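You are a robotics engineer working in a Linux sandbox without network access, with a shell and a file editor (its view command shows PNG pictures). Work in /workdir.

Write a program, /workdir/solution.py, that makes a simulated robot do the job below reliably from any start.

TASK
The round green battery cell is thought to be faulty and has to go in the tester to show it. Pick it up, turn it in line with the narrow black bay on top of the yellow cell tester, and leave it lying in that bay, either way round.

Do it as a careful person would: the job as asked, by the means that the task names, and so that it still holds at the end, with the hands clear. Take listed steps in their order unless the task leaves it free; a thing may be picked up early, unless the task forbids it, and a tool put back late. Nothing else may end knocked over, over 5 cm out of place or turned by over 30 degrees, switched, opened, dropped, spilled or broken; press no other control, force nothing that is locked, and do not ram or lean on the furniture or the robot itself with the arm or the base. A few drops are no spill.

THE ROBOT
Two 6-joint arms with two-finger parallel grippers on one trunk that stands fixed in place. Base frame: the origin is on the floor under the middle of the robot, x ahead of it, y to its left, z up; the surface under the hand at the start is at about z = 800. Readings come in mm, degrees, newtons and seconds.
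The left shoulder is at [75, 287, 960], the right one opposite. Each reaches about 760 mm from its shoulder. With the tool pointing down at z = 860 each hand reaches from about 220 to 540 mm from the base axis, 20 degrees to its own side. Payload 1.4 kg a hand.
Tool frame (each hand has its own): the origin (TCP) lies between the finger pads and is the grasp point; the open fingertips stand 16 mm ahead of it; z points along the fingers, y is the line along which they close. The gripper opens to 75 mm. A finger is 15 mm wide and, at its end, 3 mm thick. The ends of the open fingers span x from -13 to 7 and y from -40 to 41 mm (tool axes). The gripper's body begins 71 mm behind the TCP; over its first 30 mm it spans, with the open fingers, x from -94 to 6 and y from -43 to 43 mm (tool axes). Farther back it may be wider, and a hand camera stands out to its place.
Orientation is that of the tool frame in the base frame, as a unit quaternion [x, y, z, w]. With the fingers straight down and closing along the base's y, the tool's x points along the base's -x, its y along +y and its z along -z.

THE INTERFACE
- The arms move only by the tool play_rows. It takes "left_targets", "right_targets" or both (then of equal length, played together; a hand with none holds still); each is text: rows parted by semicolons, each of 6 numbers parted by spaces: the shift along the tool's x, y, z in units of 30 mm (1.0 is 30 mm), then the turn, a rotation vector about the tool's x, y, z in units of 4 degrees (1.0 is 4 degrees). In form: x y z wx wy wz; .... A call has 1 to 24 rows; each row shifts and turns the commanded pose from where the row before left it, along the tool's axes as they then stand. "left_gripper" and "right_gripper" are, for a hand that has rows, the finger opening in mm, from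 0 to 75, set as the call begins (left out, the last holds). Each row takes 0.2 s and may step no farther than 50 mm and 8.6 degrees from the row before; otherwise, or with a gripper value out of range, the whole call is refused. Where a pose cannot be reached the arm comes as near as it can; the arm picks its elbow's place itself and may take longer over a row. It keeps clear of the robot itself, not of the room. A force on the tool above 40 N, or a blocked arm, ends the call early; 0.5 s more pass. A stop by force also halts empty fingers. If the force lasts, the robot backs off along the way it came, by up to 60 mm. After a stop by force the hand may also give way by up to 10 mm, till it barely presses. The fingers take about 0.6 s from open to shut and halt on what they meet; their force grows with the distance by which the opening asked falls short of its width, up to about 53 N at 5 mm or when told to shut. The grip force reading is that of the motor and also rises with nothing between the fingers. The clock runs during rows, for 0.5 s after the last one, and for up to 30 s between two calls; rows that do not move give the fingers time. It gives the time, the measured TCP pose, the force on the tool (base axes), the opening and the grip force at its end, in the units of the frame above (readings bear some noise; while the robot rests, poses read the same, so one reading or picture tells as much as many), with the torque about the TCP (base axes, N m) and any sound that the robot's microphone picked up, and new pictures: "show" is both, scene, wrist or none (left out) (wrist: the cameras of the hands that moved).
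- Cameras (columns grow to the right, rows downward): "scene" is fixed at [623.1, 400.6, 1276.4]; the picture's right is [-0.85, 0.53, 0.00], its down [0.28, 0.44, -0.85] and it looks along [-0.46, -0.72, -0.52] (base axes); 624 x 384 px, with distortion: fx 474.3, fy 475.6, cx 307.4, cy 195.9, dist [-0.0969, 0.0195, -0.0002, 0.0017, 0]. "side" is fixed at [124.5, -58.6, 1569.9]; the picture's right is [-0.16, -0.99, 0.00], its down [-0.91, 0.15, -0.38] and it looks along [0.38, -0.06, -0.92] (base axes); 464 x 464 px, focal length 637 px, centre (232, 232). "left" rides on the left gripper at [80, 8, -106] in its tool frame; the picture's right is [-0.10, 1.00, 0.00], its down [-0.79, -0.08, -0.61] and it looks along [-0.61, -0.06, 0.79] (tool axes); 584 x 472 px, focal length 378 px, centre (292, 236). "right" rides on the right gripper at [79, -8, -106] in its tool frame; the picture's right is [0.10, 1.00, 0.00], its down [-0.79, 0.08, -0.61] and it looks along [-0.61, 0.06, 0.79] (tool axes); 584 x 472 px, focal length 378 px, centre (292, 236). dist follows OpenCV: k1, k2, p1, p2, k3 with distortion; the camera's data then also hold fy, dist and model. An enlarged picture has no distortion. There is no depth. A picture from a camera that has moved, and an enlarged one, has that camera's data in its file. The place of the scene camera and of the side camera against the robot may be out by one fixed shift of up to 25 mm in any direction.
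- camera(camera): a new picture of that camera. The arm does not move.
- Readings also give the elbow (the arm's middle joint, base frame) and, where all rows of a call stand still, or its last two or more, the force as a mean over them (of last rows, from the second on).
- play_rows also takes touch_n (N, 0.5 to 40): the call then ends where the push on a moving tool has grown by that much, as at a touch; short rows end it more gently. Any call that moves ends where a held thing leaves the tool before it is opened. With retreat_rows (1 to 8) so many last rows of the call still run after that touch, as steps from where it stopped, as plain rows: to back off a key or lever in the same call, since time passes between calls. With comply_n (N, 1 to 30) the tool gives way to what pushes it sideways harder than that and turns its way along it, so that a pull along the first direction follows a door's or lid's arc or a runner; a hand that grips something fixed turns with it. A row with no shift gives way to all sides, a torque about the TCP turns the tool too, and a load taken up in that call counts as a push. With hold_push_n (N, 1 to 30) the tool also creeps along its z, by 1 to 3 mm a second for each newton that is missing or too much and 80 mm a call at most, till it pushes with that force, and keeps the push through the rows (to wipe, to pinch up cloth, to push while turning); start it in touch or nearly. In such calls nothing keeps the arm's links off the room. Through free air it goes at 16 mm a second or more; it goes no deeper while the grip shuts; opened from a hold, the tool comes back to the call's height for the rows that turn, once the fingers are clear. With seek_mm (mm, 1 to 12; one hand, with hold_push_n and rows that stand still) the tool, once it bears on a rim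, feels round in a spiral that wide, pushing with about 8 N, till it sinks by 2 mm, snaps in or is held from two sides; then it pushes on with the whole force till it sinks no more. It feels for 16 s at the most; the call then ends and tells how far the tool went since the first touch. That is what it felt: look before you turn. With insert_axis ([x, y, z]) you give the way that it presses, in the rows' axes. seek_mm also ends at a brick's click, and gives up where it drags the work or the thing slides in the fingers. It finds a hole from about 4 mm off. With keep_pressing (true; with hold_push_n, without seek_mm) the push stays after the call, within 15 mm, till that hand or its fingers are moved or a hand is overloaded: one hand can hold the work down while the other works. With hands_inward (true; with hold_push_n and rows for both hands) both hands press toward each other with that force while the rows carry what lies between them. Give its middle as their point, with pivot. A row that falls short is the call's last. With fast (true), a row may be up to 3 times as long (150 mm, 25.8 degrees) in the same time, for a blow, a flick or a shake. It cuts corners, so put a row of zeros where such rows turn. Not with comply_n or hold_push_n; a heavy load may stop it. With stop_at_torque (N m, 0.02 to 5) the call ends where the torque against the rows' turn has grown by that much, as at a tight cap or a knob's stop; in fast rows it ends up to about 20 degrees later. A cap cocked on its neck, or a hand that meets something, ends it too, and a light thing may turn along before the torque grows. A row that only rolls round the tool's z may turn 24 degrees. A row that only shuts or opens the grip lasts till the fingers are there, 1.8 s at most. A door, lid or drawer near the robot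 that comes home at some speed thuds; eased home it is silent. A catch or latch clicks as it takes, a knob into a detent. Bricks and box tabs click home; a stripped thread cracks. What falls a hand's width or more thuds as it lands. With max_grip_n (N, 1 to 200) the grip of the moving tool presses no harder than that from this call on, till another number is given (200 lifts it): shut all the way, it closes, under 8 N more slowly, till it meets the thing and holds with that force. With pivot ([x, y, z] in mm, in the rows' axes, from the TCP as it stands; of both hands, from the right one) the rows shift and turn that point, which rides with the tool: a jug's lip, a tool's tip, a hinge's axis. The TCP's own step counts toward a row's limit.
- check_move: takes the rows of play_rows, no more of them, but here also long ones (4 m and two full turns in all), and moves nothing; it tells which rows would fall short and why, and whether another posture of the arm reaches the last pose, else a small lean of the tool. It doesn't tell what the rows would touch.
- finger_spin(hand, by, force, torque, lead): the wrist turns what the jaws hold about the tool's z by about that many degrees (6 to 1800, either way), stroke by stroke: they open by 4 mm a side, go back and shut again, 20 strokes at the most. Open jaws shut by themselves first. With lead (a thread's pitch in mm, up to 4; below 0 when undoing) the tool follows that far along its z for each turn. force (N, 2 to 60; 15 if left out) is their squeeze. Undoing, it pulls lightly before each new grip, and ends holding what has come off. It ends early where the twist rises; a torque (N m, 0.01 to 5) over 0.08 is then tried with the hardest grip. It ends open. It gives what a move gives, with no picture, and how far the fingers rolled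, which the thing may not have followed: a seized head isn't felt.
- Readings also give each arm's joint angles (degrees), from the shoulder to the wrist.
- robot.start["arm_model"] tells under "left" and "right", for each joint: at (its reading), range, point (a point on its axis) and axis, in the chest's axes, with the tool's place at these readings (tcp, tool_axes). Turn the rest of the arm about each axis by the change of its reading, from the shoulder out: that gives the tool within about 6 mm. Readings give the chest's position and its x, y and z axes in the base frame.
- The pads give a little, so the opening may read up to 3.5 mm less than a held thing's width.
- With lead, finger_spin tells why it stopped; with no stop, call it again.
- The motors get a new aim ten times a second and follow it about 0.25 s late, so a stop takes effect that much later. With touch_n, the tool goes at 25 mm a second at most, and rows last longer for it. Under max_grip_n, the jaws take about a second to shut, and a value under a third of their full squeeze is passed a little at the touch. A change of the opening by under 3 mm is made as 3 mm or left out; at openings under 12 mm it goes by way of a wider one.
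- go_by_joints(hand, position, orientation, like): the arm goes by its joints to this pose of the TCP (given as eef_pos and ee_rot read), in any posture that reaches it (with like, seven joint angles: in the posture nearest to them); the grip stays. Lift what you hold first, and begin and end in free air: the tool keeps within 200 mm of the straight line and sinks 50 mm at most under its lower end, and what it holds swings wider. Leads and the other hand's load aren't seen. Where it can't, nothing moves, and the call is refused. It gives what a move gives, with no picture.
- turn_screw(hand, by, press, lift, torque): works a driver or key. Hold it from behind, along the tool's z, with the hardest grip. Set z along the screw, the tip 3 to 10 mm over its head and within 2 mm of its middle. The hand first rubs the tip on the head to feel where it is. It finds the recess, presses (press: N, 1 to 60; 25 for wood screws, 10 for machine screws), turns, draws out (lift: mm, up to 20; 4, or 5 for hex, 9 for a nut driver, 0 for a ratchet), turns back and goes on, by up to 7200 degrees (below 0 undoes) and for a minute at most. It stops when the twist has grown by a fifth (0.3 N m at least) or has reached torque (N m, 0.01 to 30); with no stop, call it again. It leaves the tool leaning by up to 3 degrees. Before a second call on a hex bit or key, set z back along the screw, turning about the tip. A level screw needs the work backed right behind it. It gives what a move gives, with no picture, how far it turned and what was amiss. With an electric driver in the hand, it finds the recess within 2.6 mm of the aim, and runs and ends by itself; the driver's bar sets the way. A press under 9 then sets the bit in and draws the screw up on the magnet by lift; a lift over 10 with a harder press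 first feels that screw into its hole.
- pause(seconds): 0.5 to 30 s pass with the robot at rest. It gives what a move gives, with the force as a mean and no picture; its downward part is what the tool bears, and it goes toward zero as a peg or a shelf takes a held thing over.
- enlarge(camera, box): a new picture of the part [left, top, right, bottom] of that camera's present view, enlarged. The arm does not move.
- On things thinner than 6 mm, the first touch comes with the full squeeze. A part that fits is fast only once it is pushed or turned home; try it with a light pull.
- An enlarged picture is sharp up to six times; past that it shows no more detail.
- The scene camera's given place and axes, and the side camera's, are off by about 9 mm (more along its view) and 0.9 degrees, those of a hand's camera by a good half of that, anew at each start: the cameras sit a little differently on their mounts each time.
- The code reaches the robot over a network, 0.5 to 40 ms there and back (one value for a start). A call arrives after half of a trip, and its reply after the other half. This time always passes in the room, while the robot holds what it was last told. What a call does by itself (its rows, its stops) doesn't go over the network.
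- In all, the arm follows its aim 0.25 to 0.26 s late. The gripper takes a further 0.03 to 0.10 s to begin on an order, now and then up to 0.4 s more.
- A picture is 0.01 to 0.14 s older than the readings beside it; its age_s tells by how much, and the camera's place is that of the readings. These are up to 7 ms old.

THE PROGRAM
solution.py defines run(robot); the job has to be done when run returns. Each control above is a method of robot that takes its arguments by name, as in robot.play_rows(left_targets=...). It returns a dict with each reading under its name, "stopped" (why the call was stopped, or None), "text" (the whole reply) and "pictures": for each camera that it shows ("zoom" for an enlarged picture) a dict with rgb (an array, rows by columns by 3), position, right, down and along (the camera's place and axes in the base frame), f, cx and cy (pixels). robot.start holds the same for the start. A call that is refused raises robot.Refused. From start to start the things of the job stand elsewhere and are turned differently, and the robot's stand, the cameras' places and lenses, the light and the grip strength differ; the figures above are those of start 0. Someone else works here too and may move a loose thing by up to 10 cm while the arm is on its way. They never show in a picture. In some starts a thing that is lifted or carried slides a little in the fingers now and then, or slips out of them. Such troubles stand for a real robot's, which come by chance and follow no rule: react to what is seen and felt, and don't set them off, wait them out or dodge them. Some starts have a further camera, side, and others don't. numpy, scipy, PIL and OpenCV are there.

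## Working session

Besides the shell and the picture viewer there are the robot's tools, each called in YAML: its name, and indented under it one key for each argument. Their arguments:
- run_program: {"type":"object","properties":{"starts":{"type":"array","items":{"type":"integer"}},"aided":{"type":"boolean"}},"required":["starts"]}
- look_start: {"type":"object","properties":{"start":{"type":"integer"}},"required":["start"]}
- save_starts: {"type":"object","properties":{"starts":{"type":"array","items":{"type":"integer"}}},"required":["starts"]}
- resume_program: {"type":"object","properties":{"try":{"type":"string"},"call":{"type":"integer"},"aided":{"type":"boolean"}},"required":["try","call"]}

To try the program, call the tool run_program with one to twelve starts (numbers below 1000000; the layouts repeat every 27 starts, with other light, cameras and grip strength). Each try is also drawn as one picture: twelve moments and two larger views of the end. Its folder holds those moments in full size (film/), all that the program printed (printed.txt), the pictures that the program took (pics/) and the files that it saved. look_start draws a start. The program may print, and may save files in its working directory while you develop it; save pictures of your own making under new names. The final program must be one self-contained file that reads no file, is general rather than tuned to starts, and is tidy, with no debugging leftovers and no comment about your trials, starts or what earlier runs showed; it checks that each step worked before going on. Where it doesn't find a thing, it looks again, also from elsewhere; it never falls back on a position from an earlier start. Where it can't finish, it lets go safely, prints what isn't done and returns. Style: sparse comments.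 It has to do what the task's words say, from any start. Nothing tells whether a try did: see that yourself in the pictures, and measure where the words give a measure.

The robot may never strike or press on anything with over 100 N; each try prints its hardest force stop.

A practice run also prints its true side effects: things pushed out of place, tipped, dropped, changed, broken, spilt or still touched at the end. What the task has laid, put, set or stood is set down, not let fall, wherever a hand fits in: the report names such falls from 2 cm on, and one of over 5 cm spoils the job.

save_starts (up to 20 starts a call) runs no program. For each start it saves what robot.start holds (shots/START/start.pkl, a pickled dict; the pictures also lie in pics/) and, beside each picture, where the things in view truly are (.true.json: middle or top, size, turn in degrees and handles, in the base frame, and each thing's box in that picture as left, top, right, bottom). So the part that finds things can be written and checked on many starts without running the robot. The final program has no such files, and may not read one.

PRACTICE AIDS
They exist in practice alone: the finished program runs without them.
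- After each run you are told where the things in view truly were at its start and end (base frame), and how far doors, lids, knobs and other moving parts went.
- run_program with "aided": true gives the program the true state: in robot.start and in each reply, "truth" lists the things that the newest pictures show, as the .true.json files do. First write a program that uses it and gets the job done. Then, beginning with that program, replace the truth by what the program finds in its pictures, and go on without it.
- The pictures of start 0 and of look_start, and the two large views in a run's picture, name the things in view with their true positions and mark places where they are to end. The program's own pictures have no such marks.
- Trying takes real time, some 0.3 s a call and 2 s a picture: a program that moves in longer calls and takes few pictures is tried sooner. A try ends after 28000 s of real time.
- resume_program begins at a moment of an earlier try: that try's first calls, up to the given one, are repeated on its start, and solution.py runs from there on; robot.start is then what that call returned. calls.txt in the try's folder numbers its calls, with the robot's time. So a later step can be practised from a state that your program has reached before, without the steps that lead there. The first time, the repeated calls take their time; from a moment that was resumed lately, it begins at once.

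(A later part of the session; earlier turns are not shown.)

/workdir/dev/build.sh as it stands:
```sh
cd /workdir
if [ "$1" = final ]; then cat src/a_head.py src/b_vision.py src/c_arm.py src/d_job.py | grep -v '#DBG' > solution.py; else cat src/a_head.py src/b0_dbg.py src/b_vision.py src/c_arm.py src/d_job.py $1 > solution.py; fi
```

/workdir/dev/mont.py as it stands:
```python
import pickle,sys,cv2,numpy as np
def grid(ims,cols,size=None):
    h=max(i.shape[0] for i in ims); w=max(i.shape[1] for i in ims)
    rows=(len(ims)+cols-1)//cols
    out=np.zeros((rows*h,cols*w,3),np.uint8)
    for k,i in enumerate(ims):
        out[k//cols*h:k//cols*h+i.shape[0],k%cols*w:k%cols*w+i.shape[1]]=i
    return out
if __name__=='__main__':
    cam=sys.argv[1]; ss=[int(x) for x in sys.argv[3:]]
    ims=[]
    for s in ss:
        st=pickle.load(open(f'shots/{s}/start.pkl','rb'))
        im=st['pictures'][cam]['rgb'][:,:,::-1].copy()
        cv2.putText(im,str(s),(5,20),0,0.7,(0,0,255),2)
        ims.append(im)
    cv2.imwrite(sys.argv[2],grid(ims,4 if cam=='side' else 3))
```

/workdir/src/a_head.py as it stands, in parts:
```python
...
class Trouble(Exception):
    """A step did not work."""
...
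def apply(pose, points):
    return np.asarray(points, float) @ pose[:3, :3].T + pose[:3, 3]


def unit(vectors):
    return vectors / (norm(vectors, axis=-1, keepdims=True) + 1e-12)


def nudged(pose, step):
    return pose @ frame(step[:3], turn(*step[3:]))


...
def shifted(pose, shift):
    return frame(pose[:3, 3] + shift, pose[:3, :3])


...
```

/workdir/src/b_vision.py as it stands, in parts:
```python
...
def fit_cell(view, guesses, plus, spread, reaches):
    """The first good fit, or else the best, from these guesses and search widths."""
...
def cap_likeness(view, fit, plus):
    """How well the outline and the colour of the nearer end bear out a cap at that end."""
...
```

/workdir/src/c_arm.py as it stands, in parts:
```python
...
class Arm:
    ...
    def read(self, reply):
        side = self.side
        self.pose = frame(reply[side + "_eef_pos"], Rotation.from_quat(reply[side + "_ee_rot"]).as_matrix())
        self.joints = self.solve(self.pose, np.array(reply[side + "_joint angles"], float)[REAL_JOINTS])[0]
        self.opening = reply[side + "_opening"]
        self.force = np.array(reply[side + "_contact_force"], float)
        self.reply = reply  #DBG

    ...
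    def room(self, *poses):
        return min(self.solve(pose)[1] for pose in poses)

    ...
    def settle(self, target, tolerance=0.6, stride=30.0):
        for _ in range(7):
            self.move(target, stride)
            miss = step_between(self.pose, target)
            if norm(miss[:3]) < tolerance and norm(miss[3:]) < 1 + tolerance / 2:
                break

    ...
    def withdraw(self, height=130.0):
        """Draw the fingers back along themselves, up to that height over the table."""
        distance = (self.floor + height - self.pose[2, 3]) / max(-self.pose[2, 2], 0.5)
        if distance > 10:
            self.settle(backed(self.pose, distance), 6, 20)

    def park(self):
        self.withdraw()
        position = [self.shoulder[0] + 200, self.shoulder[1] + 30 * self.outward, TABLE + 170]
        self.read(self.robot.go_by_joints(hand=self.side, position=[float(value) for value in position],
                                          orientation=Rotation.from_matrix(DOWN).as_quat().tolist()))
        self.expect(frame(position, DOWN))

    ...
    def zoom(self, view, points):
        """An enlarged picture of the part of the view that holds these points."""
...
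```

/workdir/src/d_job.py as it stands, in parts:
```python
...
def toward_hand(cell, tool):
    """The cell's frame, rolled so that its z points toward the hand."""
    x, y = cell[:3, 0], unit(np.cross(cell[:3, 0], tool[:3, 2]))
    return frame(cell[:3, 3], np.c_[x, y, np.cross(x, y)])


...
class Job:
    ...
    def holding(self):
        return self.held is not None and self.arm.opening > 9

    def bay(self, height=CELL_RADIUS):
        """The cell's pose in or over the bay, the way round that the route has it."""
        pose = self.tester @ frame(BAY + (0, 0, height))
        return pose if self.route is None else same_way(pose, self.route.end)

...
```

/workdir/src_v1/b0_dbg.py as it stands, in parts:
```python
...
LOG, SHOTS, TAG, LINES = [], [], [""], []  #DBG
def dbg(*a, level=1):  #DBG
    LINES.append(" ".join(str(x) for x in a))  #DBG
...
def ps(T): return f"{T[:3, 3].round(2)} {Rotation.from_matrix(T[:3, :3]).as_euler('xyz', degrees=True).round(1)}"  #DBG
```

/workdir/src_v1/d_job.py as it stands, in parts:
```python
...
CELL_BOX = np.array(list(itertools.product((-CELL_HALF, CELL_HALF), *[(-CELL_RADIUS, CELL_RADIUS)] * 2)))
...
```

```bash
cd /workdir && cat src/c_arm.py
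```

```text
# Arms

REAL_JOINTS = [0, 1, 3, 4, 5, 6]
SLACK = np.array([0.12, 0.42, 0.25, 0.05, 0.25, 0.25])  # how far friction lets each joint trail


class Arm:
    """One arm: its kinematics, its commanded pose, its last readings and its camera."""

    def __init__(self, robot, side):
        self.robot, self.side = robot, side
        start, model = robot.start, robot.start["arm_model"][side]
        chest = frame(start["chest position"], np.array(start["chest axes"]).T)
        self.rest = np.array(model["at"], float)[REAL_JOINTS]
        self.limits = np.array(model["range"], float)[REAL_JOINTS]
        self.pivots = apply(chest, np.array(model["point"])[REAL_JOINTS])
        self.axes = unit(np.array(model["axis"])[REAL_JOINTS] @ chest[:3, :3].T)
        self.rest_pose = chest @ frame(model["tcp"], Rotation.from_matrix(np.array(model["tool_axes"]).T).as_matrix())
        self.read(start)
        self.expect(self.pose)
        self.shoulder = self.pivots[0]
        self.outward = np.sign(self.shoulder[1])
        self.floor = TABLE  # the table's height as this arm reads it
        self.mount, self.mount_fit = inv(self.pose) @ View(start["pictures"][side]).pose, 0.55
        self.calibrate(start["pictures"][side])

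    def expect(self, command):
        self.command, self.slack, self.sag = command, np.zeros(6), np.zeros(6)

    def read(self, reply):
        side = self.side
        self.pose = frame(reply[side + "_eef_pos"], Rotation.from_quat(reply[side + "_ee_rot"]).as_matrix())
        self.joints = self.solve(self.pose, np.array(reply[side + "_joint angles"], float)[REAL_JOINTS])[0]
        self.opening = reply[side + "_opening"]
        self.force = np.array(reply[side + "_contact_force"], float)
        self.reply = reply  #DBG

    def forward(self, joints):
        """The tool's pose, and its change per degree of each joint."""
        pose, axes, pivots = np.eye(4), [], []
        rotations = Rotation.from_rotvec(self.axes * (joints - self.rest)[:, None], degrees=True).as_matrix()
        for axis, pivot, rotation in zip(self.axes, self.pivots, rotations):
            axes.append(pose[:3, :3] @ axis)
            pivots.append(apply(pose, pivot))
            pose = pose @ frame(pivot - rotation @ pivot, rotation)
        pose = pose @ self.rest_pose
        return pose, np.c_[np.radians(np.cross(axes, pose[:3, 3] - pivots)), axes].T

    def solve(self, pose, joints=None):
        """Joint angles for a pose, and their room to the joints' limits (below 0 if out of reach)."""
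        if joints is None:
            joints = self.seed(pose)
        weights = np.array([1, 1, 1, 4, 4, 4.0])
        for _ in range(30):
            now, slope = self.forward(joints)
            miss = np.r_[pose[:3, 3] - now[:3, 3], turn_vector(pose[:3, :3] @ now[:3, :3].T)] * weights
            if norm(miss) < 0.02:
                room = np.minimum(joints - self.limits[:, 0], self.limits[:, 1] - joints)
                return joints, (room * (1, 1, 0.4, 1, 1, 1)).min()
            slope = slope * weights[:, None]
            step = np.linalg.solve(slope.T @ slope + 0.01 * np.eye(6), slope.T @ miss)
            joints = np.clip(joints + step * min(1, 25 / abs(step).max()), *self.limits.T)
        return joints, -norm(miss)

    def seed(self, pose):
        def swing(p):
            return bearing(p[:3, 3] - self.shoulder)

        def roll(p):
            return wrap(bearing(p[:3, 1]) - 90 - swing(p))

        joints = self.rest.copy()
        joints[0] += wrap(swing(pose) - swing(self.rest_pose)) * np.sign(self.axes[0, 2])
        joints[5] += (roll(pose) - roll(self.rest_pose)) * np.sign(self.axes[5, 2])
        return np.clip(joints, *self.limits.T)

    def room(self, *poses):
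        return min(self.solve(pose)[1] for pose in poses)

    def rows(self, commands):
        poses = [self.command] + commands
        rows = [step_between(a, b) / (30, 30, 30, 4, 4, 4) for a, b in zip(poses, poses[1:])]
        return {self.side + "_targets": "; ".join(" ".join(f"{value:.5f}" for value in row) for row in rows)}

    def is_clear(self, *poses):
        """Whether the arm can go through these poses without meeting the robot itself."""
        commands, joints = [], self.joints
        for pose in poses:
            goal = self.solve(pose)[0]
            commands += [self.forward((joints + goal) / 2)[0], pose]
            joints = goal
        text = self.robot.check_move(**self.rows(commands))["text"]
        dbg(text[:200])  #DBG
        return "short" not in text

    def play(self, commands, **options):
        for first in range(0, len(commands), 24):
            reply = self.robot.play_rows(**self.rows(commands[first:first + 24]), **options)
            self.read(reply)
            self.command = commands[first:first + 24][-1]
            LOG.append((self.side, self.command, {k: v for k, v in reply.items() if k != "pictures"}))  #DBG
            if reply["stopped"] or "out of reach" in reply["text"]:
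                dbg("STOP", reply["stopped"], [l for l in reply["text"].split("\n") if not l.startswith(("left_", "right_", "chest", "time_s"))])  #DBG
                self.expect(self.pose)
                raise Trouble(f"a move ended early ({reply['stopped'] or 'out of reach'})")

    def move(self, target, stride=30.0):
        """Go straight to a pose, leading each joint by what it trails."""
        before = self.joints
        goal, room = self.solve(target, before if norm(step_between(self.pose, target)[3:]) < 30 else None)
        if room < -3:
            raise Trouble("a pose is out of the arm's reach")
        # The wrist joints jerk on tiny turns, so the arm joints stand in for them.
        tiny = np.where(abs(goal - before)[3:] < 0.6, (goal - before)[3:], 0)
        slope = self.forward(goal)[1]
        goal = goal + np.r_[np.linalg.solve(slope[:3, :3], slope[:3, 3:] @ tiny), -tiny]
        shift = target[:3, 3] - self.pose[:3, 3]
        count = int(max(norm(shift) / stride, abs(goal - before)[3:].sum() / 6, abs(goal - before)[0] / 5)) + 1
        joints, slack, commands = before, self.slack, []
        for part in np.arange(1, count + 1) / count:
            between = before + part * (goal - before)
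            pose = frame(self.pose[:3, 3] + part * shift, self.forward(between)[0][:3, :3])
            joints, last = self.solve(pose, between)[0], joints
            slack = np.where(abs(joints - last) > 0.05, np.sign(joints - last) * SLACK, slack)
            lead = np.clip(joints + self.sag + slack, self.limits[:, 0] + 0.5, self.limits[:, 1] - 0.5)
            commands += steps_to(commands[-1] if commands else self.command, self.forward(lead)[0])
        self.play(commands + commands[-1:])
        went = self.joints - before
        lag = lead - self.joints
        self.slack = np.where(abs(went) > 0.2, slack, np.clip(lag - self.sag, -SLACK, SLACK))
        self.sag = np.clip(lag - self.slack, -1.5, 1.5)
        dbg("   move", count, "err", (self.pose[:3, 3] - target[:3, 3]).round(1), step_between(target, self.pose)[3:].round(1), "need", (goal - before).round(2), "went", went.round(2), "lag", (lead - self.joints).round(2), "F", self.force, level=2)  #DBG

    def settle(self, target, tolerance=0.6, stride=30.0):
        for _ in range(7):
            self.move(target, stride)
            miss = step_between(self.pose, target)
            if norm(miss[:3]) < tolerance and norm(miss[3:]) < 1 + tolerance / 2:
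                break

    def press(self, target, force):
        """Go down to a pose, or till the tool stalls and bears that force; then ease off."""
        sag, idle = self.sag, np.clip(self.force[2], 0, 8)
        self.move(at_height(target, max(target[2, 3], self.pose[2, 3] - 12)), 3)
        for _ in range(25):
            dbg("   press", (self.pose[:3, 3] - target[:3, 3]).round(1), "lead", (self.command[:3, 3] - self.pose[:3, 3]).round(1), "F", self.force)  #DBG
            height = self.pose[2, 3]
            if height < target[2, 3] + 0.5:
                break
            self.play([raised(self.command, -depth) for depth in (2, 4, 4)])
            if self.force[2] > idle + force + 4 * max(height - self.pose[2, 3] - 1, 0):
                break
        dbg("   pressed", (self.pose[:3, 3] - target[:3, 3]).round(1), "lead", (self.command[:3, 3] - self.pose[:3, 3]).round(1), "F", self.force)  #DBG
        self.sag = sag
        self.move(self.pose)
        self.sag = sag

    def grip(self, opening):
        self.play([self.command] * 5, **{self.side + "_gripper": float(opening)})

    def withdraw(self, height=130.0):
        """Draw the fingers back along themselves, up to that height over the table."""
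        distance = (self.floor + height - self.pose[2, 3]) / max(-self.pose[2, 2], 0.5)
        if distance > 10:
            self.settle(backed(self.pose, distance), 6, 20)

    def park(self):
        self.withdraw()
        position = [self.shoulder[0] + 200, self.shoulder[1] + 30 * self.outward, TABLE + 170]
        self.read(self.robot.go_by_joints(hand=self.side, position=[float(value) for value in position],
                                          orientation=Rotation.from_matrix(DOWN).as_quat().tolist()))
        self.expect(frame(position, DOWN))

    def calibrate(self, picture):
        """Learn from the open fingers in its picture how the camera sits on the hand."""
        if self.opening > 60 and self.mount_fit < 0.9:
            camera = self.pose @ self.mount
            fit = fit_fingers(View(picture, camera), self.pose, self.opening)
            dbg("fingers", self.side, step_between(self.pose, fit.pose).round(2), round(fit.share, 2))  #DBG
            if fit.share > self.mount_fit:
                self.mount, self.mount_fit = inv(fit.pose) @ camera, fit.share

    def view(self, picture):
        view = View(picture, self.pose @ self.mount, self.floor)
        view.hide_gripper(self.pose, self.opening)
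        SHOTS.append(dict(picture=picture, tool=self.pose, mount=self.mount, opening=self.opening, tag=TAG[0]))  #DBG
        return view

    def look(self):
        picture = self.robot.camera(camera=self.side)["pictures"][self.side]
        self.calibrate(picture)
        return self.view(picture)

    def zoom(self, view, points):
        """An enlarged picture of the part of the view that holds these points."""
        size, pixels = np.array(view.rgb.shape[1::-1]), view.project(points)
        half = size / 2 * np.clip(((np.ptp(pixels, axis=0) + 16) / size).max(), 0.25, 1)
        middle = np.clip((pixels.min(axis=0) + pixels.max(axis=0)) / 2, half, size - half)
        box = [int(round(value)) for value in (*(middle - half), *(middle + half))]
        return self.view(self.robot.enlarge(camera=self.side, box=box)["pictures"]["zoom"])


def steps_to(start, end, stride=45.0):
    step = step_between(start, end)
    count = int(max(norm(step[:3]) / stride, norm(step[3:]) / 8)) + 1
    return [nudged(start, step * k / count) for k in range(1, count + 1)]
```

```bash
cd /workdir && cat src/d_job.py
```

```text
# The job

# How far a cell may be from a guess (shift, turn): lying loose, in the fingers, in the bay.
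LYING, HELD, SEATED = (8, 8, 8, 1, 5, 6), (3, 0.5, 3, 1, 4, 1), (1, 1, 3, 1, 3, 2)


def grasp(cell, lean, bite=BITE, setback=7.9):
    """The tool's pose round a cell, leaning toward the cell's x."""
    rotation = turn(y=-lean) @ DOWN
    corner = np.array([(lean / 45 - 1) * setback, 0, -bite])
    return cell @ frame(corner - rotation @ TIP_CORNER, rotation)


def toward_hand(cell, tool):
    """The cell's frame, rolled so that its z points toward the hand."""
    x, y = cell[:3, 0], unit(np.cross(cell[:3, 0], tool[:3, 2]))
    return frame(cell[:3, 3], np.c_[x, y, np.cross(x, y)])


def same_way(cell, other):
    return cell @ frame(rotation=turn(z=180 * (cell[:3, 0] @ other[:3, 0] < 0)))


class Route(collections.namedtuple("Route", "arm lean roll by_ends start end")):
    """A way for one arm to bring the cell from one pose to another."""

    @property
    def opening(self):
        return 68.0 if self.by_ends else STRADDLE

    def pick(self, cell, bite=BITE):
        if self.by_ends:
            return grasp(level(cell, 90), self.lean, bite + 0.5, 5.2)
        return grasp(level(cell) @ frame(rotation=turn(x=self.roll)), self.lean, bite)

    def place(self):
        return self._replace(roll=0, lean=0 if self.by_ends else self.lean).pick(self.end)

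    def is_clear(self, margin):
        pick, place = self.pick(self.start), self.place()
        return self.arm.is_clear(raised(pick, 45), shifted(pick, (-margin, 0, -margin / 2)), raised(pick, 45),
                                 raised(place, 25), place)


class Job:
    def __init__(self, robot):
        self.robot = robot
        self.arms = [Arm(robot, side) for side in HANDS]
        self.fixed = [name for name in robot.start["pictures"] if name not in HANDS]
        self.views = [View(robot.start["pictures"][name]) for name in self.fixed]
        self.views += [arm.view(robot.start["pictures"][arm.side]) for arm in self.arms]
        self.arm = self.route = None
        self.tester = self.cell = None  # None while their place is not known
        self.held = None  # the cell's pose in the tool frame
        self.plus = 0.0  # its sign tells at which end of the cell's x the cap is, its size how surely

    # Finding things

    def overview(self):
        self.views = [View(self.robot.camera(camera=name)["pictures"][name]) for name in self.fixed]
        self.views += [arm.look() for arm in self.arms]
        return self.views

    def lookouts(self):
        """Sets of views, from more and more places."""
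        if self.route is None:
            yield self.views
        for arm in self.arms:
            arm.park()
            arm.grip(WIDE)
        yield self.overview()
        for arm in self.arms:
            for swing, reach in itertools.product((-55, -25, 5), (250, 360)):
                heading = turn(z=swing * arm.outward)
                pose = frame((*arm.shoulder[:2], TABLE + 170) + heading @ (reach, 0, 0), heading @ DOWN)
                if arm.room(pose) > 3 and arm.is_clear(pose):
                    arm.move(pose)
                    yield [arm.look()]
            arm.park()

    def find(self, spotter, views):
        return strongest([(score, pose) for view in views for score, pose in spotter(view)
                          if min(norm(pose[:3, 3] - arm.shoulder) for arm in self.arms) < 760])

    def survey(self):
        TAG[0] = "survey"  #DBG
        lookouts = self.lookouts()
        while self.tester is None or self.cell is None:
            views = next(lookouts, None)
            if views is None:
                raise Trouble(f"the {'tester' if self.tester is None else 'green cell'} is not to be seen")
            if self.tester is None:
                self.tester = self.find(spot_testers, views)
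            if self.cell is None:
                self.cell = self.find(self.cells_in, views)
        dbg("survey tester", ps(self.tester), "cell", ps(self.cell))  #DBG

    def on_tester(self, cell):
        return self.tester is not None and abs(apply(inv(self.tester), cell[:3, 3])[:2]).max() < 47

    def cells_in(self, view):
        return [spot for spot in spot_cells(view, TESTER_HEIGHT) if self.on_tester(spot[1])] or spot_cells(view)

    def sight_tester(self, view):
        """Measure the tester in a hand's view. Gives whether it is there."""
        fit = fit_tester(view, self.tester)
        if fit.share < 0.75 or fit.count < 100:
            others = [fit_tester(view, pose) for _, pose in spot_testers(view, range(-24, 25, 8))]
            fit = max([fit] + others, key=lambda one: one.share * (one.count > 60))
        dbg("tester", ps(fit.pose), round(fit.share, 2), fit.count)  #DBG
        SHOTS[-1].update(tester=fit.pose)  #DBG
        if fit.share < 0.6 or fit.count <= 60:
            return False
        self.tester, self.arm.floor = fit.pose, fit.pose[2, 3] - TESTER_HEIGHT
        return True

    def expect_tester(self, view):
        if not self.sight_tester(view):
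            self.tester = self.cell = None
            raise Trouble("the tester is not where it was")

    def sight_cell(self, view, guesses, spread):
        """Measure the cell in a hand's view and in an enlargement of it."""
        self.cell = None
        if not guesses:
            raise Trouble("the cell is not where it was")
        guesses = [toward_hand(guess, self.arm.pose) for guess in guesses]
        ends = (-1, 1) if abs(self.plus) < 0.5 and spread is LYING else (1 if self.plus > 0 else -1,)
        rough = {plus: fit_cell(view, guesses, plus, spread, (6, 14)) for plus in ends}
        close = self.arm.zoom(view, np.vstack([apply(fit.pose, CELL_BOX) for fit in rough.values()]))
        fine = {plus: fit_cell(close, [rough[plus].pose], plus, np.minimum(spread, 4), (8,)) for plus in ends}
        if len(ends) > 1:
            self.plus += cap_likeness(close, fine[1], 1) - cap_likeness(close, fine[-1], -1)
        fit = fine[1 if self.plus > 0 else -1]
        dbg("cell", ps(fit.pose), "rough", [(round(float(f.share), 2), int(f.count)) for f in rough.values()], "fine", [(round(float(f.share), 2), int(f.count)) for f in fine.values()], round(self.plus, 2))  #DBG
        for shot in SHOTS[-2:]: shot.update(cell=fit.pose, plus=1 if self.plus > 0 else -1)  #DBG
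        if fit.share < 0.45 or fit.count < 15:
            raise Trouble("the cell is not where it was")
        self.cell = toward_hand(fit.pose, self.arm.pose)

    def sight_held(self, view):
        """Measure how the cell lies in the fingers, where it may have slid."""
        if not self.holding():
            raise Trouble("the cell has left the fingers")
        slides = itertools.product((0, -6, 6), (0, -12, 12))
        self.sight_cell(view, [nudged(self.arm.pose @ self.held, (x, 0, 0, 0, pitch, 0)) for x, pitch in slides], HELD)
        self.held = inv(self.arm.pose) @ self.cell
        dbg("held", ps(self.held), self.arm.opening)  #DBG

    def holding(self):
        return self.held is not None and self.arm.opening > 9

    def bay(self, height=CELL_RADIUS):
        """The cell's pose in or over the bay, the way round that the route has it."""
        pose = self.tester @ frame(BAY + (0, 0, height))
        return pose if self.route is None else same_way(pose, self.route.end)

    def offset(self):
        """The cell against the bay: x, y, the height of its axis, and its slant."""
        cell = inv(self.bay(0)) @ self.cell
        dbg("OFFSET", ps(cell))  #DBG
        return (*cell[:3, 3], np.degrees(np.arcsin(min(norm(cell[1:3, 0]), 1))))

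    # Planning

    def lying(self, cell, arm):
        return at_height(level(cell), arm.floor + TESTER_HEIGHT * self.on_tester(cell) + CELL_RADIUS)

    def fouls_tester(self, route):
        edge = np.linspace(FINGER[:-1], FINGER[1:], 10).reshape(-1, 3) + (0, route.opening / 2, 0)
        points = apply(route.pick(route.start), np.vstack([edge, edge * (1, -1, 1)]))
        low = points[points[:, 2] < route.arm.floor + TESTER_HEIGHT - 3]
        return (abs(apply(inv(level(self.tester)), low)[:, :2]) < BODY[1][:2]).all(axis=1).any()

    def routes(self, arms, start, end):
        """Each way to bring the cell from start to end, with its room to the joints' limits; best first."""
        styles = [(0, False), (-10, False), (10, False)] + [(0, True)] * (not self.on_tester(end))
        found = []
        for arm, lean, (roll, by_ends), flip in itertools.product(arms, range(0, 46, 5), styles, (0, 180)):
            ways = [Route(arm, lean, roll, by_ends, self.lying(level(start, flip), arm),
                          self.lying(level(end, twist), arm)) for twist in (0, 180)]
            if roll == flip == 0:
                end_rooms = [arm.room(way.place(), raised(way.place(), 25)) for way in ways]
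            route, pick = ways[np.argmax(end_rooms)], ways[0].pick(ways[0].start)
            room = min(arm.room(pick, raised(pick, 45)), max(end_rooms)) - 50 * self.fouls_tester(route)
            # A hand that leans far carries its camera low over what stands behind the cell.
            crowded = lean >= 30 and room > 0 and clutter(self.views, pick @ arm.mount, 30) > 0.16
            cost = lean + abs(roll) + 5 * by_ends + 30 * crowded - 4 * min(room, 10) - 0.1 * room
            found.append((cost, room, route))
        return [entry[1:] for entry in sorted(found, key=lambda entry: entry[0])]

    def best_route(self, arms, start, end, margins=(12, 6, 3)):
        candidates = [route for room, route in self.routes(arms, start, end) if room > 2][:24]
        return next((route for margin in margins for route in candidates if route.is_clear(margin)), None)

    def free_spots(self, near):
        views = self.overview()
        spots = [frame((x, y, TABLE + CELL_RADIUS)) for x in range(290, 411, 40) for y in range(-210, 211, 35)]
        spots = [spot for spot in spots if apart(spot, self.tester) > 125]
        return sorted(spots, key=lambda spot: max(clutter(views, spot, 56), 0.2) + apart(spot, near) / 2000)[:12]

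    def plan(self):
        """Choose a route to the bay, or else to a free spot from which one leads there."""
        route = self.best_route(self.arms, self.cell, self.bay())
        if route is None:
            for spot in self.free_spots(self.cell):
                if self.best_route(self.arms, spot, self.bay()):
                    route = self.best_route(self.arms, self.cell, spot)
                if route:
                    break
        # If none is open, the least bad one still leads to a closer look.
        self.route = route or self.routes(self.arms, self.cell, self.bay())[0][1]
        self.arm = self.route.arm
        dbg("plan", route is not None, self.arm.side, self.route[1:4], ps(self.route.start), ps(self.route.end))  #DBG

    # Steps

    def go_over(self, cell, distance):
        poses = (backed(self.route._replace(lean=lean, roll=0).pick(cell), distance)
                 for lean in range(self.route.lean, 61, 5))
        pose = next((pose for pose in poses if self.arm.room(pose) > 3), None)
        if pose is None:
            raise Trouble("the hand cannot get a view")
        self.arm.move(pose)

    def visit_tester(self):
        TAG[0] = "tester"  #DBG
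        self.arm.grip(WIDE)
        for distance in (90, 60):
            self.go_over(self.lying(self.bay(), self.arm), distance)
            self.expect_tester(self.arm.look())
        self.arm.withdraw(100)

    def visit_cell(self, final):
        """Look at the cell from near by, and fit the route to where it truly lies."""
        TAG[0] = "cell"  #DBG
        arm = self.arm
        for _ in range(4):
            before = self.route
            if abs(arm.opening - before.opening) > 3:
                arm.grip(before.opening)
            self.go_over(before.start, 90)
            view, self.plus = arm.look(), 0.0
            self.sight_cell(view, [same_way(pose, before.start) for _, pose in self.cells_in(view)], LYING)
            if not self.on_tester(self.cell):
                arm.floor = self.cell[2, 3] - CELL_RADIUS
            route = self.best_route([arm], self.cell, self.bay() if final else before.end, (6, 3, 0))
            if route is None:
                raise Trouble("the arm cannot bring the cell to the bay")
            self.route = route
            dbg("refined", self.route[1:4], ps(self.route.start), ps(self.route.end))  #DBG
            if (apart(before.start, route.start) < 30 and before.start[:3, 0] @ route.start[:3, 0] > 0.9
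                    and route.by_ends == before.by_ends):
                return
        raise Trouble("the cell does not lie still")

    def pick(self):
        TAG[0] = "pick"  #DBG
        arm, route = self.arm, self.route
        # On the tester the fingertips stay above its rails and its button.
        bite = 1.0 if self.on_tester(self.cell) else BITE
        for tries in range(8):
            goal = route.pick(self.cell, bite)
            miss = (arm.pose[:3, 3] - goal[:3, 3]) @ level(self.cell)[:3, :3]
            off_line = step_between(goal, arm.pose)
            dbg("miss", miss.round(1), off_line.round(1))  #DBG
            if norm(miss / (3, 2, 1)) < 0.8 + 0.15 * tries:
                break
            if abs(off_line[0]) < 6 and abs(off_line[1]) < 3.5 and off_line[2] > -35:
                arm.settle(goal, 0.8, 10)
            else:
                arm.settle(backed(goal, 26), 1.5, 15)
            self.sight_cell(arm.look(), [self.cell], LYING)
        else:
            raise Trouble("the fingers do not get round the cell")
        self.held = inv(arm.pose) @ self.cell
        self.held[1, 3] = 0
        arm.grip(0)
        dbg("gripped", arm.opening, arm.reply[arm.side + "_finger_force"], arm.force)  #DBG
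        if not -4.5 < arm.opening - 2 * (CELL_HALF if route.by_ends else CELL_RADIUS) < 2:
            self.held = self.cell = None
            arm.grip(route.opening)
            raise Trouble("the fingers did not close on the cell")

    def lift(self):
        """Bring the fingertips straight up to where the cell clears the tester."""
        rise = self.arm.floor + TESTER_HEIGHT + CARRY - BITE - apply(self.arm.pose, TIP_CORNER)[2]
        if rise > 3:
            self.arm.settle(raised(self.arm.pose, rise), 4, 12)

    def toward(self, tool):
        """A pose as seen against the tester, with the way there freed of the camera's tilt."""
        here, upright = self.arm.pose[:3, 3], level(self.tester)[:3, :3] @ self.tester[:3, :3].T
        return frame(here + upright @ (tool[:3, 3] - here), tool[:3, :3])

    def carry(self):
        """Bring the cell over the bay; follow the tester if it has been moved. Gives the view there."""
        TAG[0] = "carry"  #DBG
        for _ in range(3):
            self.lift()
            bay = at_height(self.bay(), self.arm.floor + TESTER_HEIGHT + CARRY)
            self.arm.settle(bay @ inv(self.held), 4, 20)
            view = self.arm.look()
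            if self.sight_tester(view):
                return view
            tester = self.find(spot_testers, self.overview())
            if tester is None:
                break
            self.tester = tester
        raise Trouble("the tester is not where it was")

    def line_up(self):
        view = self.carry()
        TAG[0] = "line"  #DBG
        for tries in range(14):
            self.sight_held(view)
            slide = step_between(grasp(np.eye(4), self.route.lean), inv(self.held))
            if abs(slide[0]) > 10 or abs(slide[4]) > 18:
                raise Trouble("the cell has slid too far in the fingers")
            x, y, z, slant = self.offset()
            aside = np.hypot(x, 0.8 * y)
            if aside < 0.7 + 0.08 * tries and slant < 1.5 + 0.2 * tries and z < ENTRY + 2:
                return
            height = ENTRY if aside < 3 and slant < 3 else HOVER if aside < 8 else CARRY
            self.arm.settle(self.toward(self.bay(height) @ inv(self.held)), 0.6, 8)
            view = self.arm.look()
            if not self.sight_tester(view):
                view = self.carry()
        raise Trouble("the cell does not come in line with the bay")

    def insert(self):
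        for force in (7, 9, 11):
            self.line_up()
            TAG[0] = "insert"  #DBG
            self.arm.press(self.toward(self.bay(CELL_RADIUS + 2) @ inv(self.held)), force)
            if self.holding() and self.sight_tester(self.arm.look()):
                self.cell = self.arm.pose @ self.held
                x, y, z, _ = self.offset()
                if z < CELL_RADIUS + 5.5 and np.hypot(x, y) < 3.5:
                    self.release(LOOSE)
                    return
        raise Trouble("the cell does not go into the bay")

    def release(self, opening):
        self.cell, self.held = self.arm.pose @ self.held, None
        self.arm.grip(opening)
        self.arm.settle(raised(self.arm.pose, 22), 3, 8)

    def seat(self):
        """The rails stop the fingers short of the bay's floor, so their tips press the cell home."""
        TAG[0] = "seat"  #DBG
        arm = self.arm

        def tips_on(height):
            return self.toward(grasp(self.bay(height), self.route.lean, -CELL_RADIUS))

        arm.grip(0)
        height = max(self.offset()[2], CELL_RADIUS) + 7
        for tries in range(6):
            arm.settle(tips_on(height), 0.8, 10)
            self.expect_tester(arm.look())
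            miss = (arm.pose[:3, 3] - tips_on(height)[:3, 3]) @ self.tester[:3, :3]
            dbg("tips", miss.round(1))  #DBG
            if norm(miss[:2] / (3, 1)) < 1 + 0.2 * tries:
                break
        else:
            raise Trouble("the fingertips do not get over the cell")
        arm.press(tips_on(CELL_RADIUS - 3), 10)
        dbg("tips after", (arm.pose[:3, 3] - tips_on(CELL_RADIUS)[:3, 3]).round(1))  #DBG
        arm.settle(raised(arm.pose, 22), 3, 8)

    def verify(self):
        TAG[0] = "verify"  #DBG
        self.arm.grip(WIDE)
        view = self.arm.look()
        self.expect_tester(view)
        self.sight_cell(view, [same_way(self.bay(), self.cell)], SEATED)
        x, y, z, slant = self.offset()
        if abs(x) > 3 or abs(y) > 2.5 or z > CELL_RADIUS + 1.8 or slant > 4:
            raise Trouble("the cell does not lie flat in the bay")

    def set_down(self, spots):
        """Lay the cell on the first of these spots that the arm can reach, or else where it is."""
        TAG[0] = "down"  #DBG
        arm = self.arm
        self.lift()
        cells = [self.lying(level(spot, twist), arm) for spot in spots for twist in (0, 180)]
        tools = [cell @ inv(self.held) for cell in cells] + [self.route._replace(end=cell).place() for cell in cells]
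        for tool in tools:
            if arm.room(tool, raised(tool, 45)) > 2 and arm.is_clear(raised(tool, 45), tool):
                arm.settle(raised(tool, TESTER_HEIGHT + CARRY - CELL_RADIUS), 4, 20)
                arm.settle(raised(tool, 15), 3, 10)
                break
        arm.press(raised(arm.pose, -70), 3)
        self.release(self.route.opening)

    def let_go(self):
        if self.holding():
            self.lift()
            self.set_down(self.free_spots(self.arm.pose))
        if self.held is not None:
            self.held = self.cell = None

    def attempt(self):
        """One round of the job. Gives whether the cell then lies in the bay."""
        self.let_go()
        self.survey()
        for arm in self.arms:
            arm.park()
            arm.grip(STRADDLE)
        self.plan()
        final = self.on_tester(self.route.end)
        if final:
            self.visit_tester()
        self.visit_cell(final)
        x, y, z, slant = self.offset()
        if abs(x) > 2.5 or abs(y) > 3 or z > ENTRY or slant > 8:
            self.pick()
            if not final:
                self.set_down([self.route.end])
                return False
            self.insert()
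        self.seat()
        self.verify()
        return True


def run(robot):
    job = Job(robot)
    done, reason = False, "the cell did not reach the bay"
    for _ in range(10):
        try:
            done = job.attempt()
        except (Trouble, robot.Refused) as trouble:
            reason = trouble
            dbg("TROUBLE", trouble); print("trouble:", trouble)  #DBG
        except Exception: dump(); raise  #DBG
        if done:
            break
    for step in [job.let_go] + [arm.withdraw for arm in job.arms]:
        try:
            step()
        except (Trouble, robot.Refused) as trouble:
            print(f"The hands may not be clear: {trouble}.")
    print("The green cell lies in the tester's bay." if done else f"Not done: {reason}.")
    dump()  #DBG
```

```bash
cd /workdir && cat dev/t_held.py dev/log.sh dev/over.py && ls runs | tail -20
```

```text
import sys,pickle,numpy as np; sys.path[:0]=['/workdir','/workdir/dev']
from solution import *
from over import mk
def run(name,plus,ref,lo=0,hi=999,veto=True):
    L,S=pickle.load(open(f'/workdir/runs/{name}/log.pkl','rb'))
    held=frame(ref[:3],Rotation.from_euler('xyz',[180,ref[3],180],degrees=True).as_matrix())
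    out=[]
    for i,s in enumerate(S):
        if lo<=i<=hi and s['picture']['f']>400 and 9<s['opening']<15:
            v,z=mk(S[i-1]),mk(s)
            if not veto: v.is_black[:]=False; z.is_black[:]=False
            g=s['tool']@held
            r=fit_cell(v,[g],plus,HELD,(6,14)); f=fit_cell(z,[r.pose],plus,np.minimum(HELD,4),(8,))
            d=step_between(g,f.pose); dr=step_between(g,r.pose)
            k=fit_cell(z,[g],plus,[.1]*6,(4,))
            out.append(d); print(f"  {i} {s['tag']:7} rough {dr[[0,2,4]].round(1)} {r.share:.2f} fine x,z,pitch {d[[0,2,4]].round(2)} {f.share:.2f} {f.count} fixed {k.share:.2f}")
    print(name,'std',np.std(out,axis=0).round(2))
if __name__=='__main__':
  for veto in (True,):
    run('016_start20',1,(2.0,0,13.05,-29.6),veto=veto)
    run('015_start21',-1,(-1.6,0,10.9,-1.1),veto=veto)
    run('014_start16',-1,(-0.8,0,10.7,0.3),veto=veto)
    run('015_start10',1,(1.6,0,12.5,-31),52,59,veto=veto)
    run('015_start10',1,(0.2,0,13.1,-17.3),87,102,veto=veto)
# usage: log.sh RUN [pattern-to-drop]
grep -v '   move' /workdir/runs/$1*/dbg.txt | grep -v '^every row' | cut -c1-${2:-170}
import sys,pickle,cv2,numpy as np; sys.path[:0]=['/workdir','/workdir/dev']
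from mont import grid
from solution import *
def mk(s):
    v=View(s['picture'],s['tool']@s['mount']); v.hide_gripper(s['tool'],s['opening']); return v
def save(ims,cols=3):
    g=grid(ims,cols)
    if g.shape[1]>1900: g=cv2.resize(g,None,fx=1900/g.shape[1],fy=1900/g.shape[1],interpolation=cv2.INTER_AREA)
    cv2.imwrite('/workdir/dev/m1.png',g)
def draw(v,label='',gamma=1):
    im=(255*(v.rgb[:,:,::-1]/255)**gamma).astype(np.uint8).copy()
    if hasattr(v,'debug'):
        for p in v.debug[0]: cv2.circle(im,tuple((p*16-8).astype(int)),16,(0,0,255),-1,cv2.LINE_AA,4)
        for p in v.debug[1]: cv2.circle(im,tuple((p*16-8).astype(int)),16,(255,255,0),-1,cv2.LINE_AA,4)
    cv2.drawContours(im,cv2.findContours(v.hidden,cv2.RETR_LIST,cv2.CHAIN_APPROX_NONE)[0],-1,(255,0,255),1)
    cv2.putText(im,label,(5,20),0,.7,(0,0,255),2); return im
if __name__=='__main__':
    L,S=pickle.load(open(sys.argv[1]+'/log.pkl','rb')); ims=[]
    print([(i,s['tag']) for i,s in enumerate(S)])
    for i in map(int,sys.argv[2:]):
        s=S[i]; v=mk(s)
        if 'cell' in s: fit_outline(v,v.green,v.is_black,lambda e: cell_outline(e,s["plus"]),s["cell"],[1e-3]*6,(6,))
        ims.append(draw(v,f"{i} {s['tag']}",.7))
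    save(ims)
004_start0
005_start0
006_start3
007_start3
008_start3
009_start3
010_start3
011_start3
012_start21
013_start16
014_start16
015_start10
015_start21
016_start10
016_start20
```

```bash
cd /workdir && python - <<'EOF'
import re
p='src/c_arm.py'; s=open(p).read()
old=s[s.index("    def withdraw("):s.index("    def park(")]
new='''    def withdraw(self, height=130.0):
        """Lift the fingers clear and draw them back to that height; inward too where the reach ends."""
        inward = unit((self.shoulder - self.pose[:3, 3]) * (1, 1, 0))
        for stage, way in ((60.0, np.array([0, 0, 1.0])), (height, -self.pose[:3, 2])):
            rise = self.floor + stage - self.pose[2, 3]
            poses = (shifted(self.pose, way * rise / max(way[2], 0.5) + pull * inward) for pull in range(0, 151, 10))
            pose = next((pose for pose in poses if self.room(pose) > 1), None)
            if rise > 10 and pose is not None:
                self.settle(pose, 6, 20)

'''
s=s.replace(old,new); open(p,'w').write(s)

p='src/d_job.py'; s=open(p).read()
old=s[s.index("    def sight_cell("):s.index("    def holding(")]
new='''    def measure_cell(self, view, guesses, spread):
        """Fit the cell in a hand's view and in an enlargement of it. Gives the fit and the enlargement."""
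        guesses = [toward_hand(guess, self.arm.pose) for guess in guesses]
        ends = (-1, 1) if abs(self.plus) < 0.5 and spread is LYING else (self.cap_end(),)
        rough = {plus: fit_cell(view, guesses, plus, spread, (6, 14)) for plus in ends}
        close = self.arm.zoom(view, np.vstack([apply(fit.pose, CELL_BOX) for fit in rough.values()]))
        fine = {plus: fit_cell(close, [rough[plus].pose], plus, np.minimum(spread, 4), (8,)) for plus in ends}
        if len(ends) > 1:
            self.plus += cap_likeness(close, fine[1], 1) - cap_likeness(close, fine[-1], -1)
        fit = fine[self.cap_end()]
        dbg("cell", ps(fit.pose), "rough", [(round(float(f.share), 2), int(f.count)) for f in rough.values()], "fine", [(round(float(f.share), 2), int(f.count)) for f in fine.values()], round(self.plus, 2))  #DBG
        for shot in SHOTS[-2:]: shot.update(cell=fit.pose, plus=self.cap_end())  #DBG
        return fit._replace(share=fit.share * (fit.count >= 15)), close

    def cap_end(self):
        return 1 if self.plus > 0 else -1

    def sight_cell(self, view, guesses, spread):
        fit = self.measure_cell(view, guesses, spread)[0] if guesses else None
        if fit is None or fit.share < 0.45:
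            self.cell = None
            raise Trouble("the cell is not where it was")
        self.cell = toward_hand(fit.pose, self.arm.pose)

    def sight_held(self, view):
        """Measure how the cell lies in the fingers, where it may have slid."""
        if not self.holding():
            raise Trouble("the cell has left the fingers")
        before = self.arm.pose @ self.held
        slides = itertools.product((0, -6, 6), (0, -12, 12))
        fit, close = self.measure_cell(view, [nudged(before, (x, 0, 0, 0, pitch, 0)) for x, pitch in slides], HELD)
        # Mirror images in the contacts can spoil a fit, so a poor one counts only where the cell has clearly moved.
        if fit.share < 0.85:
            unmoved = fit_cell(close, [before], self.cap_end(), FIXED, (4,))
            dbg("unmoved", round(unmoved.share, 2))  #DBG
            fit = unmoved if unmoved.share > min(0.55, fit.share - 0.1) else fit
        if fit.share < 0.45:
            raise Trouble("the cell is not to be seen in the fingers")
        self.cell = toward_hand(fit.pose, self.arm.pose)
        self.held = inv(self.arm.pose) @ self.cell
        dbg("held", ps(self.held), self.arm.opening)  #DBG

'''
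s=s.replace(old,new)
s=s.replace('''# How far a cell may be from a guess (shift, turn): lying loose, in the fingers, in the bay.
LYING, HELD, SEATED = (8, 8, 8, 1, 5, 6), (3, 0.5, 3, 1, 4, 1), (1, 1, 3, 1, 3, 2)
''','''# How far a cell may be from a guess (shift, turn): lying loose, in the fingers, in the bay, unmoved.
LYING, HELD, SEATED, FIXED = (8, 8, 8, 1, 5, 6), (3, 0.5, 3, 1, 4, 1), (1, 1, 3, 1, 3, 2), (0.03,) * 6
''')
open(p,'w').write(s)
EOF
sh dev/build.sh && python -c "import solution" && python dev/t_held.py | tail -60
```

```text
  11 line    rough [-1.2  0.7  0.8] 1.00 fine x,z,pitch [ 0.12 -0.06  0.1 ] 0.86 32 fixed 0.87
  13 line    rough [ 0.  -0.1  0.3] 1.00 fine x,z,pitch [-0.67  0.43  0.45] 0.97 36 fixed 0.97
  15 line    rough [-1.4  0.9  1. ] 1.00 fine x,z,pitch [ 0.08 -0.02  0.12] 0.92 35 fixed 0.92
  17 line    rough [-0.  -0.   0.2] 1.00 fine x,z,pitch [ 0.13 -0.07  0.03] 0.97 37 fixed 0.97
  19 line    rough [ 0.2 -0.2  0. ] 1.00 fine x,z,pitch [ 0.03 -0.01  0.02] 1.00 38 fixed 1.00
  21 line    rough [ 0.5 -0.4 -0.1] 1.00 fine x,z,pitch [ 0.04 -0.01  0.02] 1.00 38 fixed 1.00
  23 line    rough [-2.   1.5  1.9] 0.74 fine x,z,pitch [ 0.17 -0.09 -0.05] 0.79 30 fixed 0.79
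  25 line    rough [ 0.3 -0.2 -0. ] 1.00 fine x,z,pitch [0.01 0.01 0.  ] 0.95 36 fixed 0.95
  27 line    rough [ 0.1 -0.1  0.1] 1.00 fine x,z,pitch [-0.08  0.06  0.08] 0.97 37 fixed 1.00
  29 line    rough [-1.9  1.7  2.7] 0.74 fine x,z,pitch [ 1.7  -0.36  0.98] 0.67 24 fixed 0.76
  31 line    rough [ 0.2 -0.1  0.1] 1.00 fine x,z,pitch [-0.   -0.   -0.01] 0.92 35 fixed 0.92
  33 line    rough [ 0. -0. -0.] 1.00 fine x,z,pitch [-0.07  0.06  0.07] 1.00 37 fixed 1.00
  35 line    rough [ 0.4 -0.2  0. ] 1.00 fine x,z,pitch [-0.04  0.04  0.06] 1.00 37 fixed 1.00
  37 line    rough [ 0.8 -0.6 -0.3] 0.86 fine x,z,pitch [ 0.08 -0.04 -0.01] 1.00 38 fixed 1.00
016_start20 std [0.48 0.02 0.16 0.   0.26 0.06]
  13 pick    rough [-1.4  2.6  2.4] 1.00 fine x,z,pitch [-0.4   0.94  1.4 ] 1.00 37 fixed 0.84
  15 line    rough [0.  0.  0.1] 0.97 fine x,z,pitch [-0.1   0.06 -0.06] 0.95 36 fixed 0.89
  17 line    rough [ 0.6 -0.7 -0.2] 0.94 fine x,z,pitch [ 0.34 -0.53 -0.37] 0.89 34 fixed 0.92
  19 line    rough [ 0.3 -0.1  0.2] 0.97 fine x,z,pitch [ 0.09 -0.13  0.07] 0.87 33 fixed 0.89
  21 line    rough [0.1 0.  0.3] 1.00 fine x,z,pitch [-0.05 -0.02 -0.08] 0.89 34 fixed 0.87
  23 line    rough [ 0.5 -0.4  0.1] 0.97 fine x,z,pitch [ 0.45 -0.33  0.6 ] 0.86 32 fixed 0.87
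  25 insert  rough [ 0.7 -0.5  0.2] 0.94 fine x,z,pitch [ 0.46 -0.34  0.62] 0.86 31 fixed 0.92
015_start21 std [0.3  0.02 0.45 0.   0.56 0.04]
  11 gripped rough [ 0.4 -0.2  0.6] 0.86 fine x,z,pitch [ 0.27 -0.04  0.85] 1.00 38 fixed 0.95
  13 lifted  rough [-0.8  1.1  0.7] 0.92 fine x,z,pitch [-0.46  0.56  0.38] 0.92 36 fixed 0.95
  15 over    rough [ 0.3 -0.5 -0.2] 0.92 fine x,z,pitch [-0.12  0.09  0.06] 0.95 37 fixed 0.95
  17 over    rough [-0.   0.1  0.3] 0.97 fine x,z,pitch [-0.04 -0.    0.02] 0.95 37 fixed 0.92
  19 over    rough [ 0.2 -0.2  0.1] 0.97 fine x,z,pitch [ 0.   -0.06 -0.02] 1.00 39 fixed 0.95
  21 over    rough [ 0.4 -0.4 -0. ] 0.97 fine x,z,pitch [ 0.08 -0.12 -0.01] 0.90 35 fixed 0.90
  23 in      rough [ 0.5 -0.4  0.2] 1.00 fine x,z,pitch [ 0.39 -0.23  0.65] 0.92 35 fixed 0.85
  25 in      rough [ 0.5 -0.4  0.4] 0.97 fine x,z,pitch [ 0.4  -0.25  0.7 ] 1.00 38 fixed 0.90
  27 in      rough [ 0.5 -0.4  0.4] 0.97 fine x,z,pitch [ 0.4  -0.25  0.68] 0.95 36 fixed 0.90
  29 in      rough [ 0.5 -0.3  0.4] 0.95 fine x,z,pitch [ 0.4  -0.23  0.71] 0.97 37 fixed 0.95
  31 in      rough [ 0.5 -0.3  0.5] 0.86 fine x,z,pitch [ 0.42 -0.27  0.69] 0.92 35 fixed 0.90
  33 in      rough [ 0.5 -0.4  0.4] 0.89 fine x,z,pitch [ 0.37 -0.22  0.77] 0.95 36 fixed 0.92
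014_start16 std [0.27 0.02 0.22 0.   0.33 0.07]
  53 pick    rough [-1.3  0.6  0.4] 0.97 fine x,z,pitch [-0.63  0.32  0.3 ] 0.97 35 fixed 0.97
  55 line    rough [ 0.6 -0.3 -0.1] 1.00 fine x,z,pitch [ 0.19 -0.11  0.03] 1.00 36 fixed 1.00
  57 line    rough [ 0.2 -0.1 -0. ] 0.97 fine x,z,pitch [-0.11  0.07  0.15] 1.00 36 fixed 1.00
  59 insert  rough [0.3 0.  0.3] 0.67 fine x,z,pitch [-0.08  0.03  0.06] 0.63 22 fixed 0.64
015_start10 std [0.3  0.03 0.15 0.   0.1  0.02]
  88 pick    rough [ 1.5 -0.   0.1] 0.83 fine x,z,pitch [ 1.42 -0.15 -0.07] 0.81 30 fixed 0.36
  90 line    rough [ 2.2 -0.8 -0.8] 1.00 fine x,z,pitch [ 1.54 -0.26 -0.21] 1.00 37 fixed 0.36
  92 line    rough [ 1.6 -0.3 -0.3] 1.00 fine x,z,pitch [ 1.48 -0.21 -0.16] 1.00 37 fixed 0.36
  94 line    rough [ 1.4 -0.1 -0.1] 0.97 fine x,z,pitch [1.27 0.02 0.09] 0.89 33 fixed 0.36
  96 line    rough [1.1 0.3 0.2] 1.00 fine x,z,pitch [1.16 0.1  0.11] 1.00 38 fixed 0.36
  98 line    rough [1.1 0.3 0.2] 1.00 fine x,z,pitch [1.21 0.06 0.08] 1.00 38 fixed 0.38
  100 line    rough [1.1 0.2 0.2] 0.97 fine x,z,pitch [1.16 0.1  0.13] 1.00 38 fixed 0.36
  102 insert  rough [ 1.4 -0.1 -0.2] 0.66 fine x,z,pitch [ 1.46 -0.16 -0.14] 0.68 26 fixed 0.33
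015_start10 std [0.14 0.03 0.14 0.   0.13 0.01]
```

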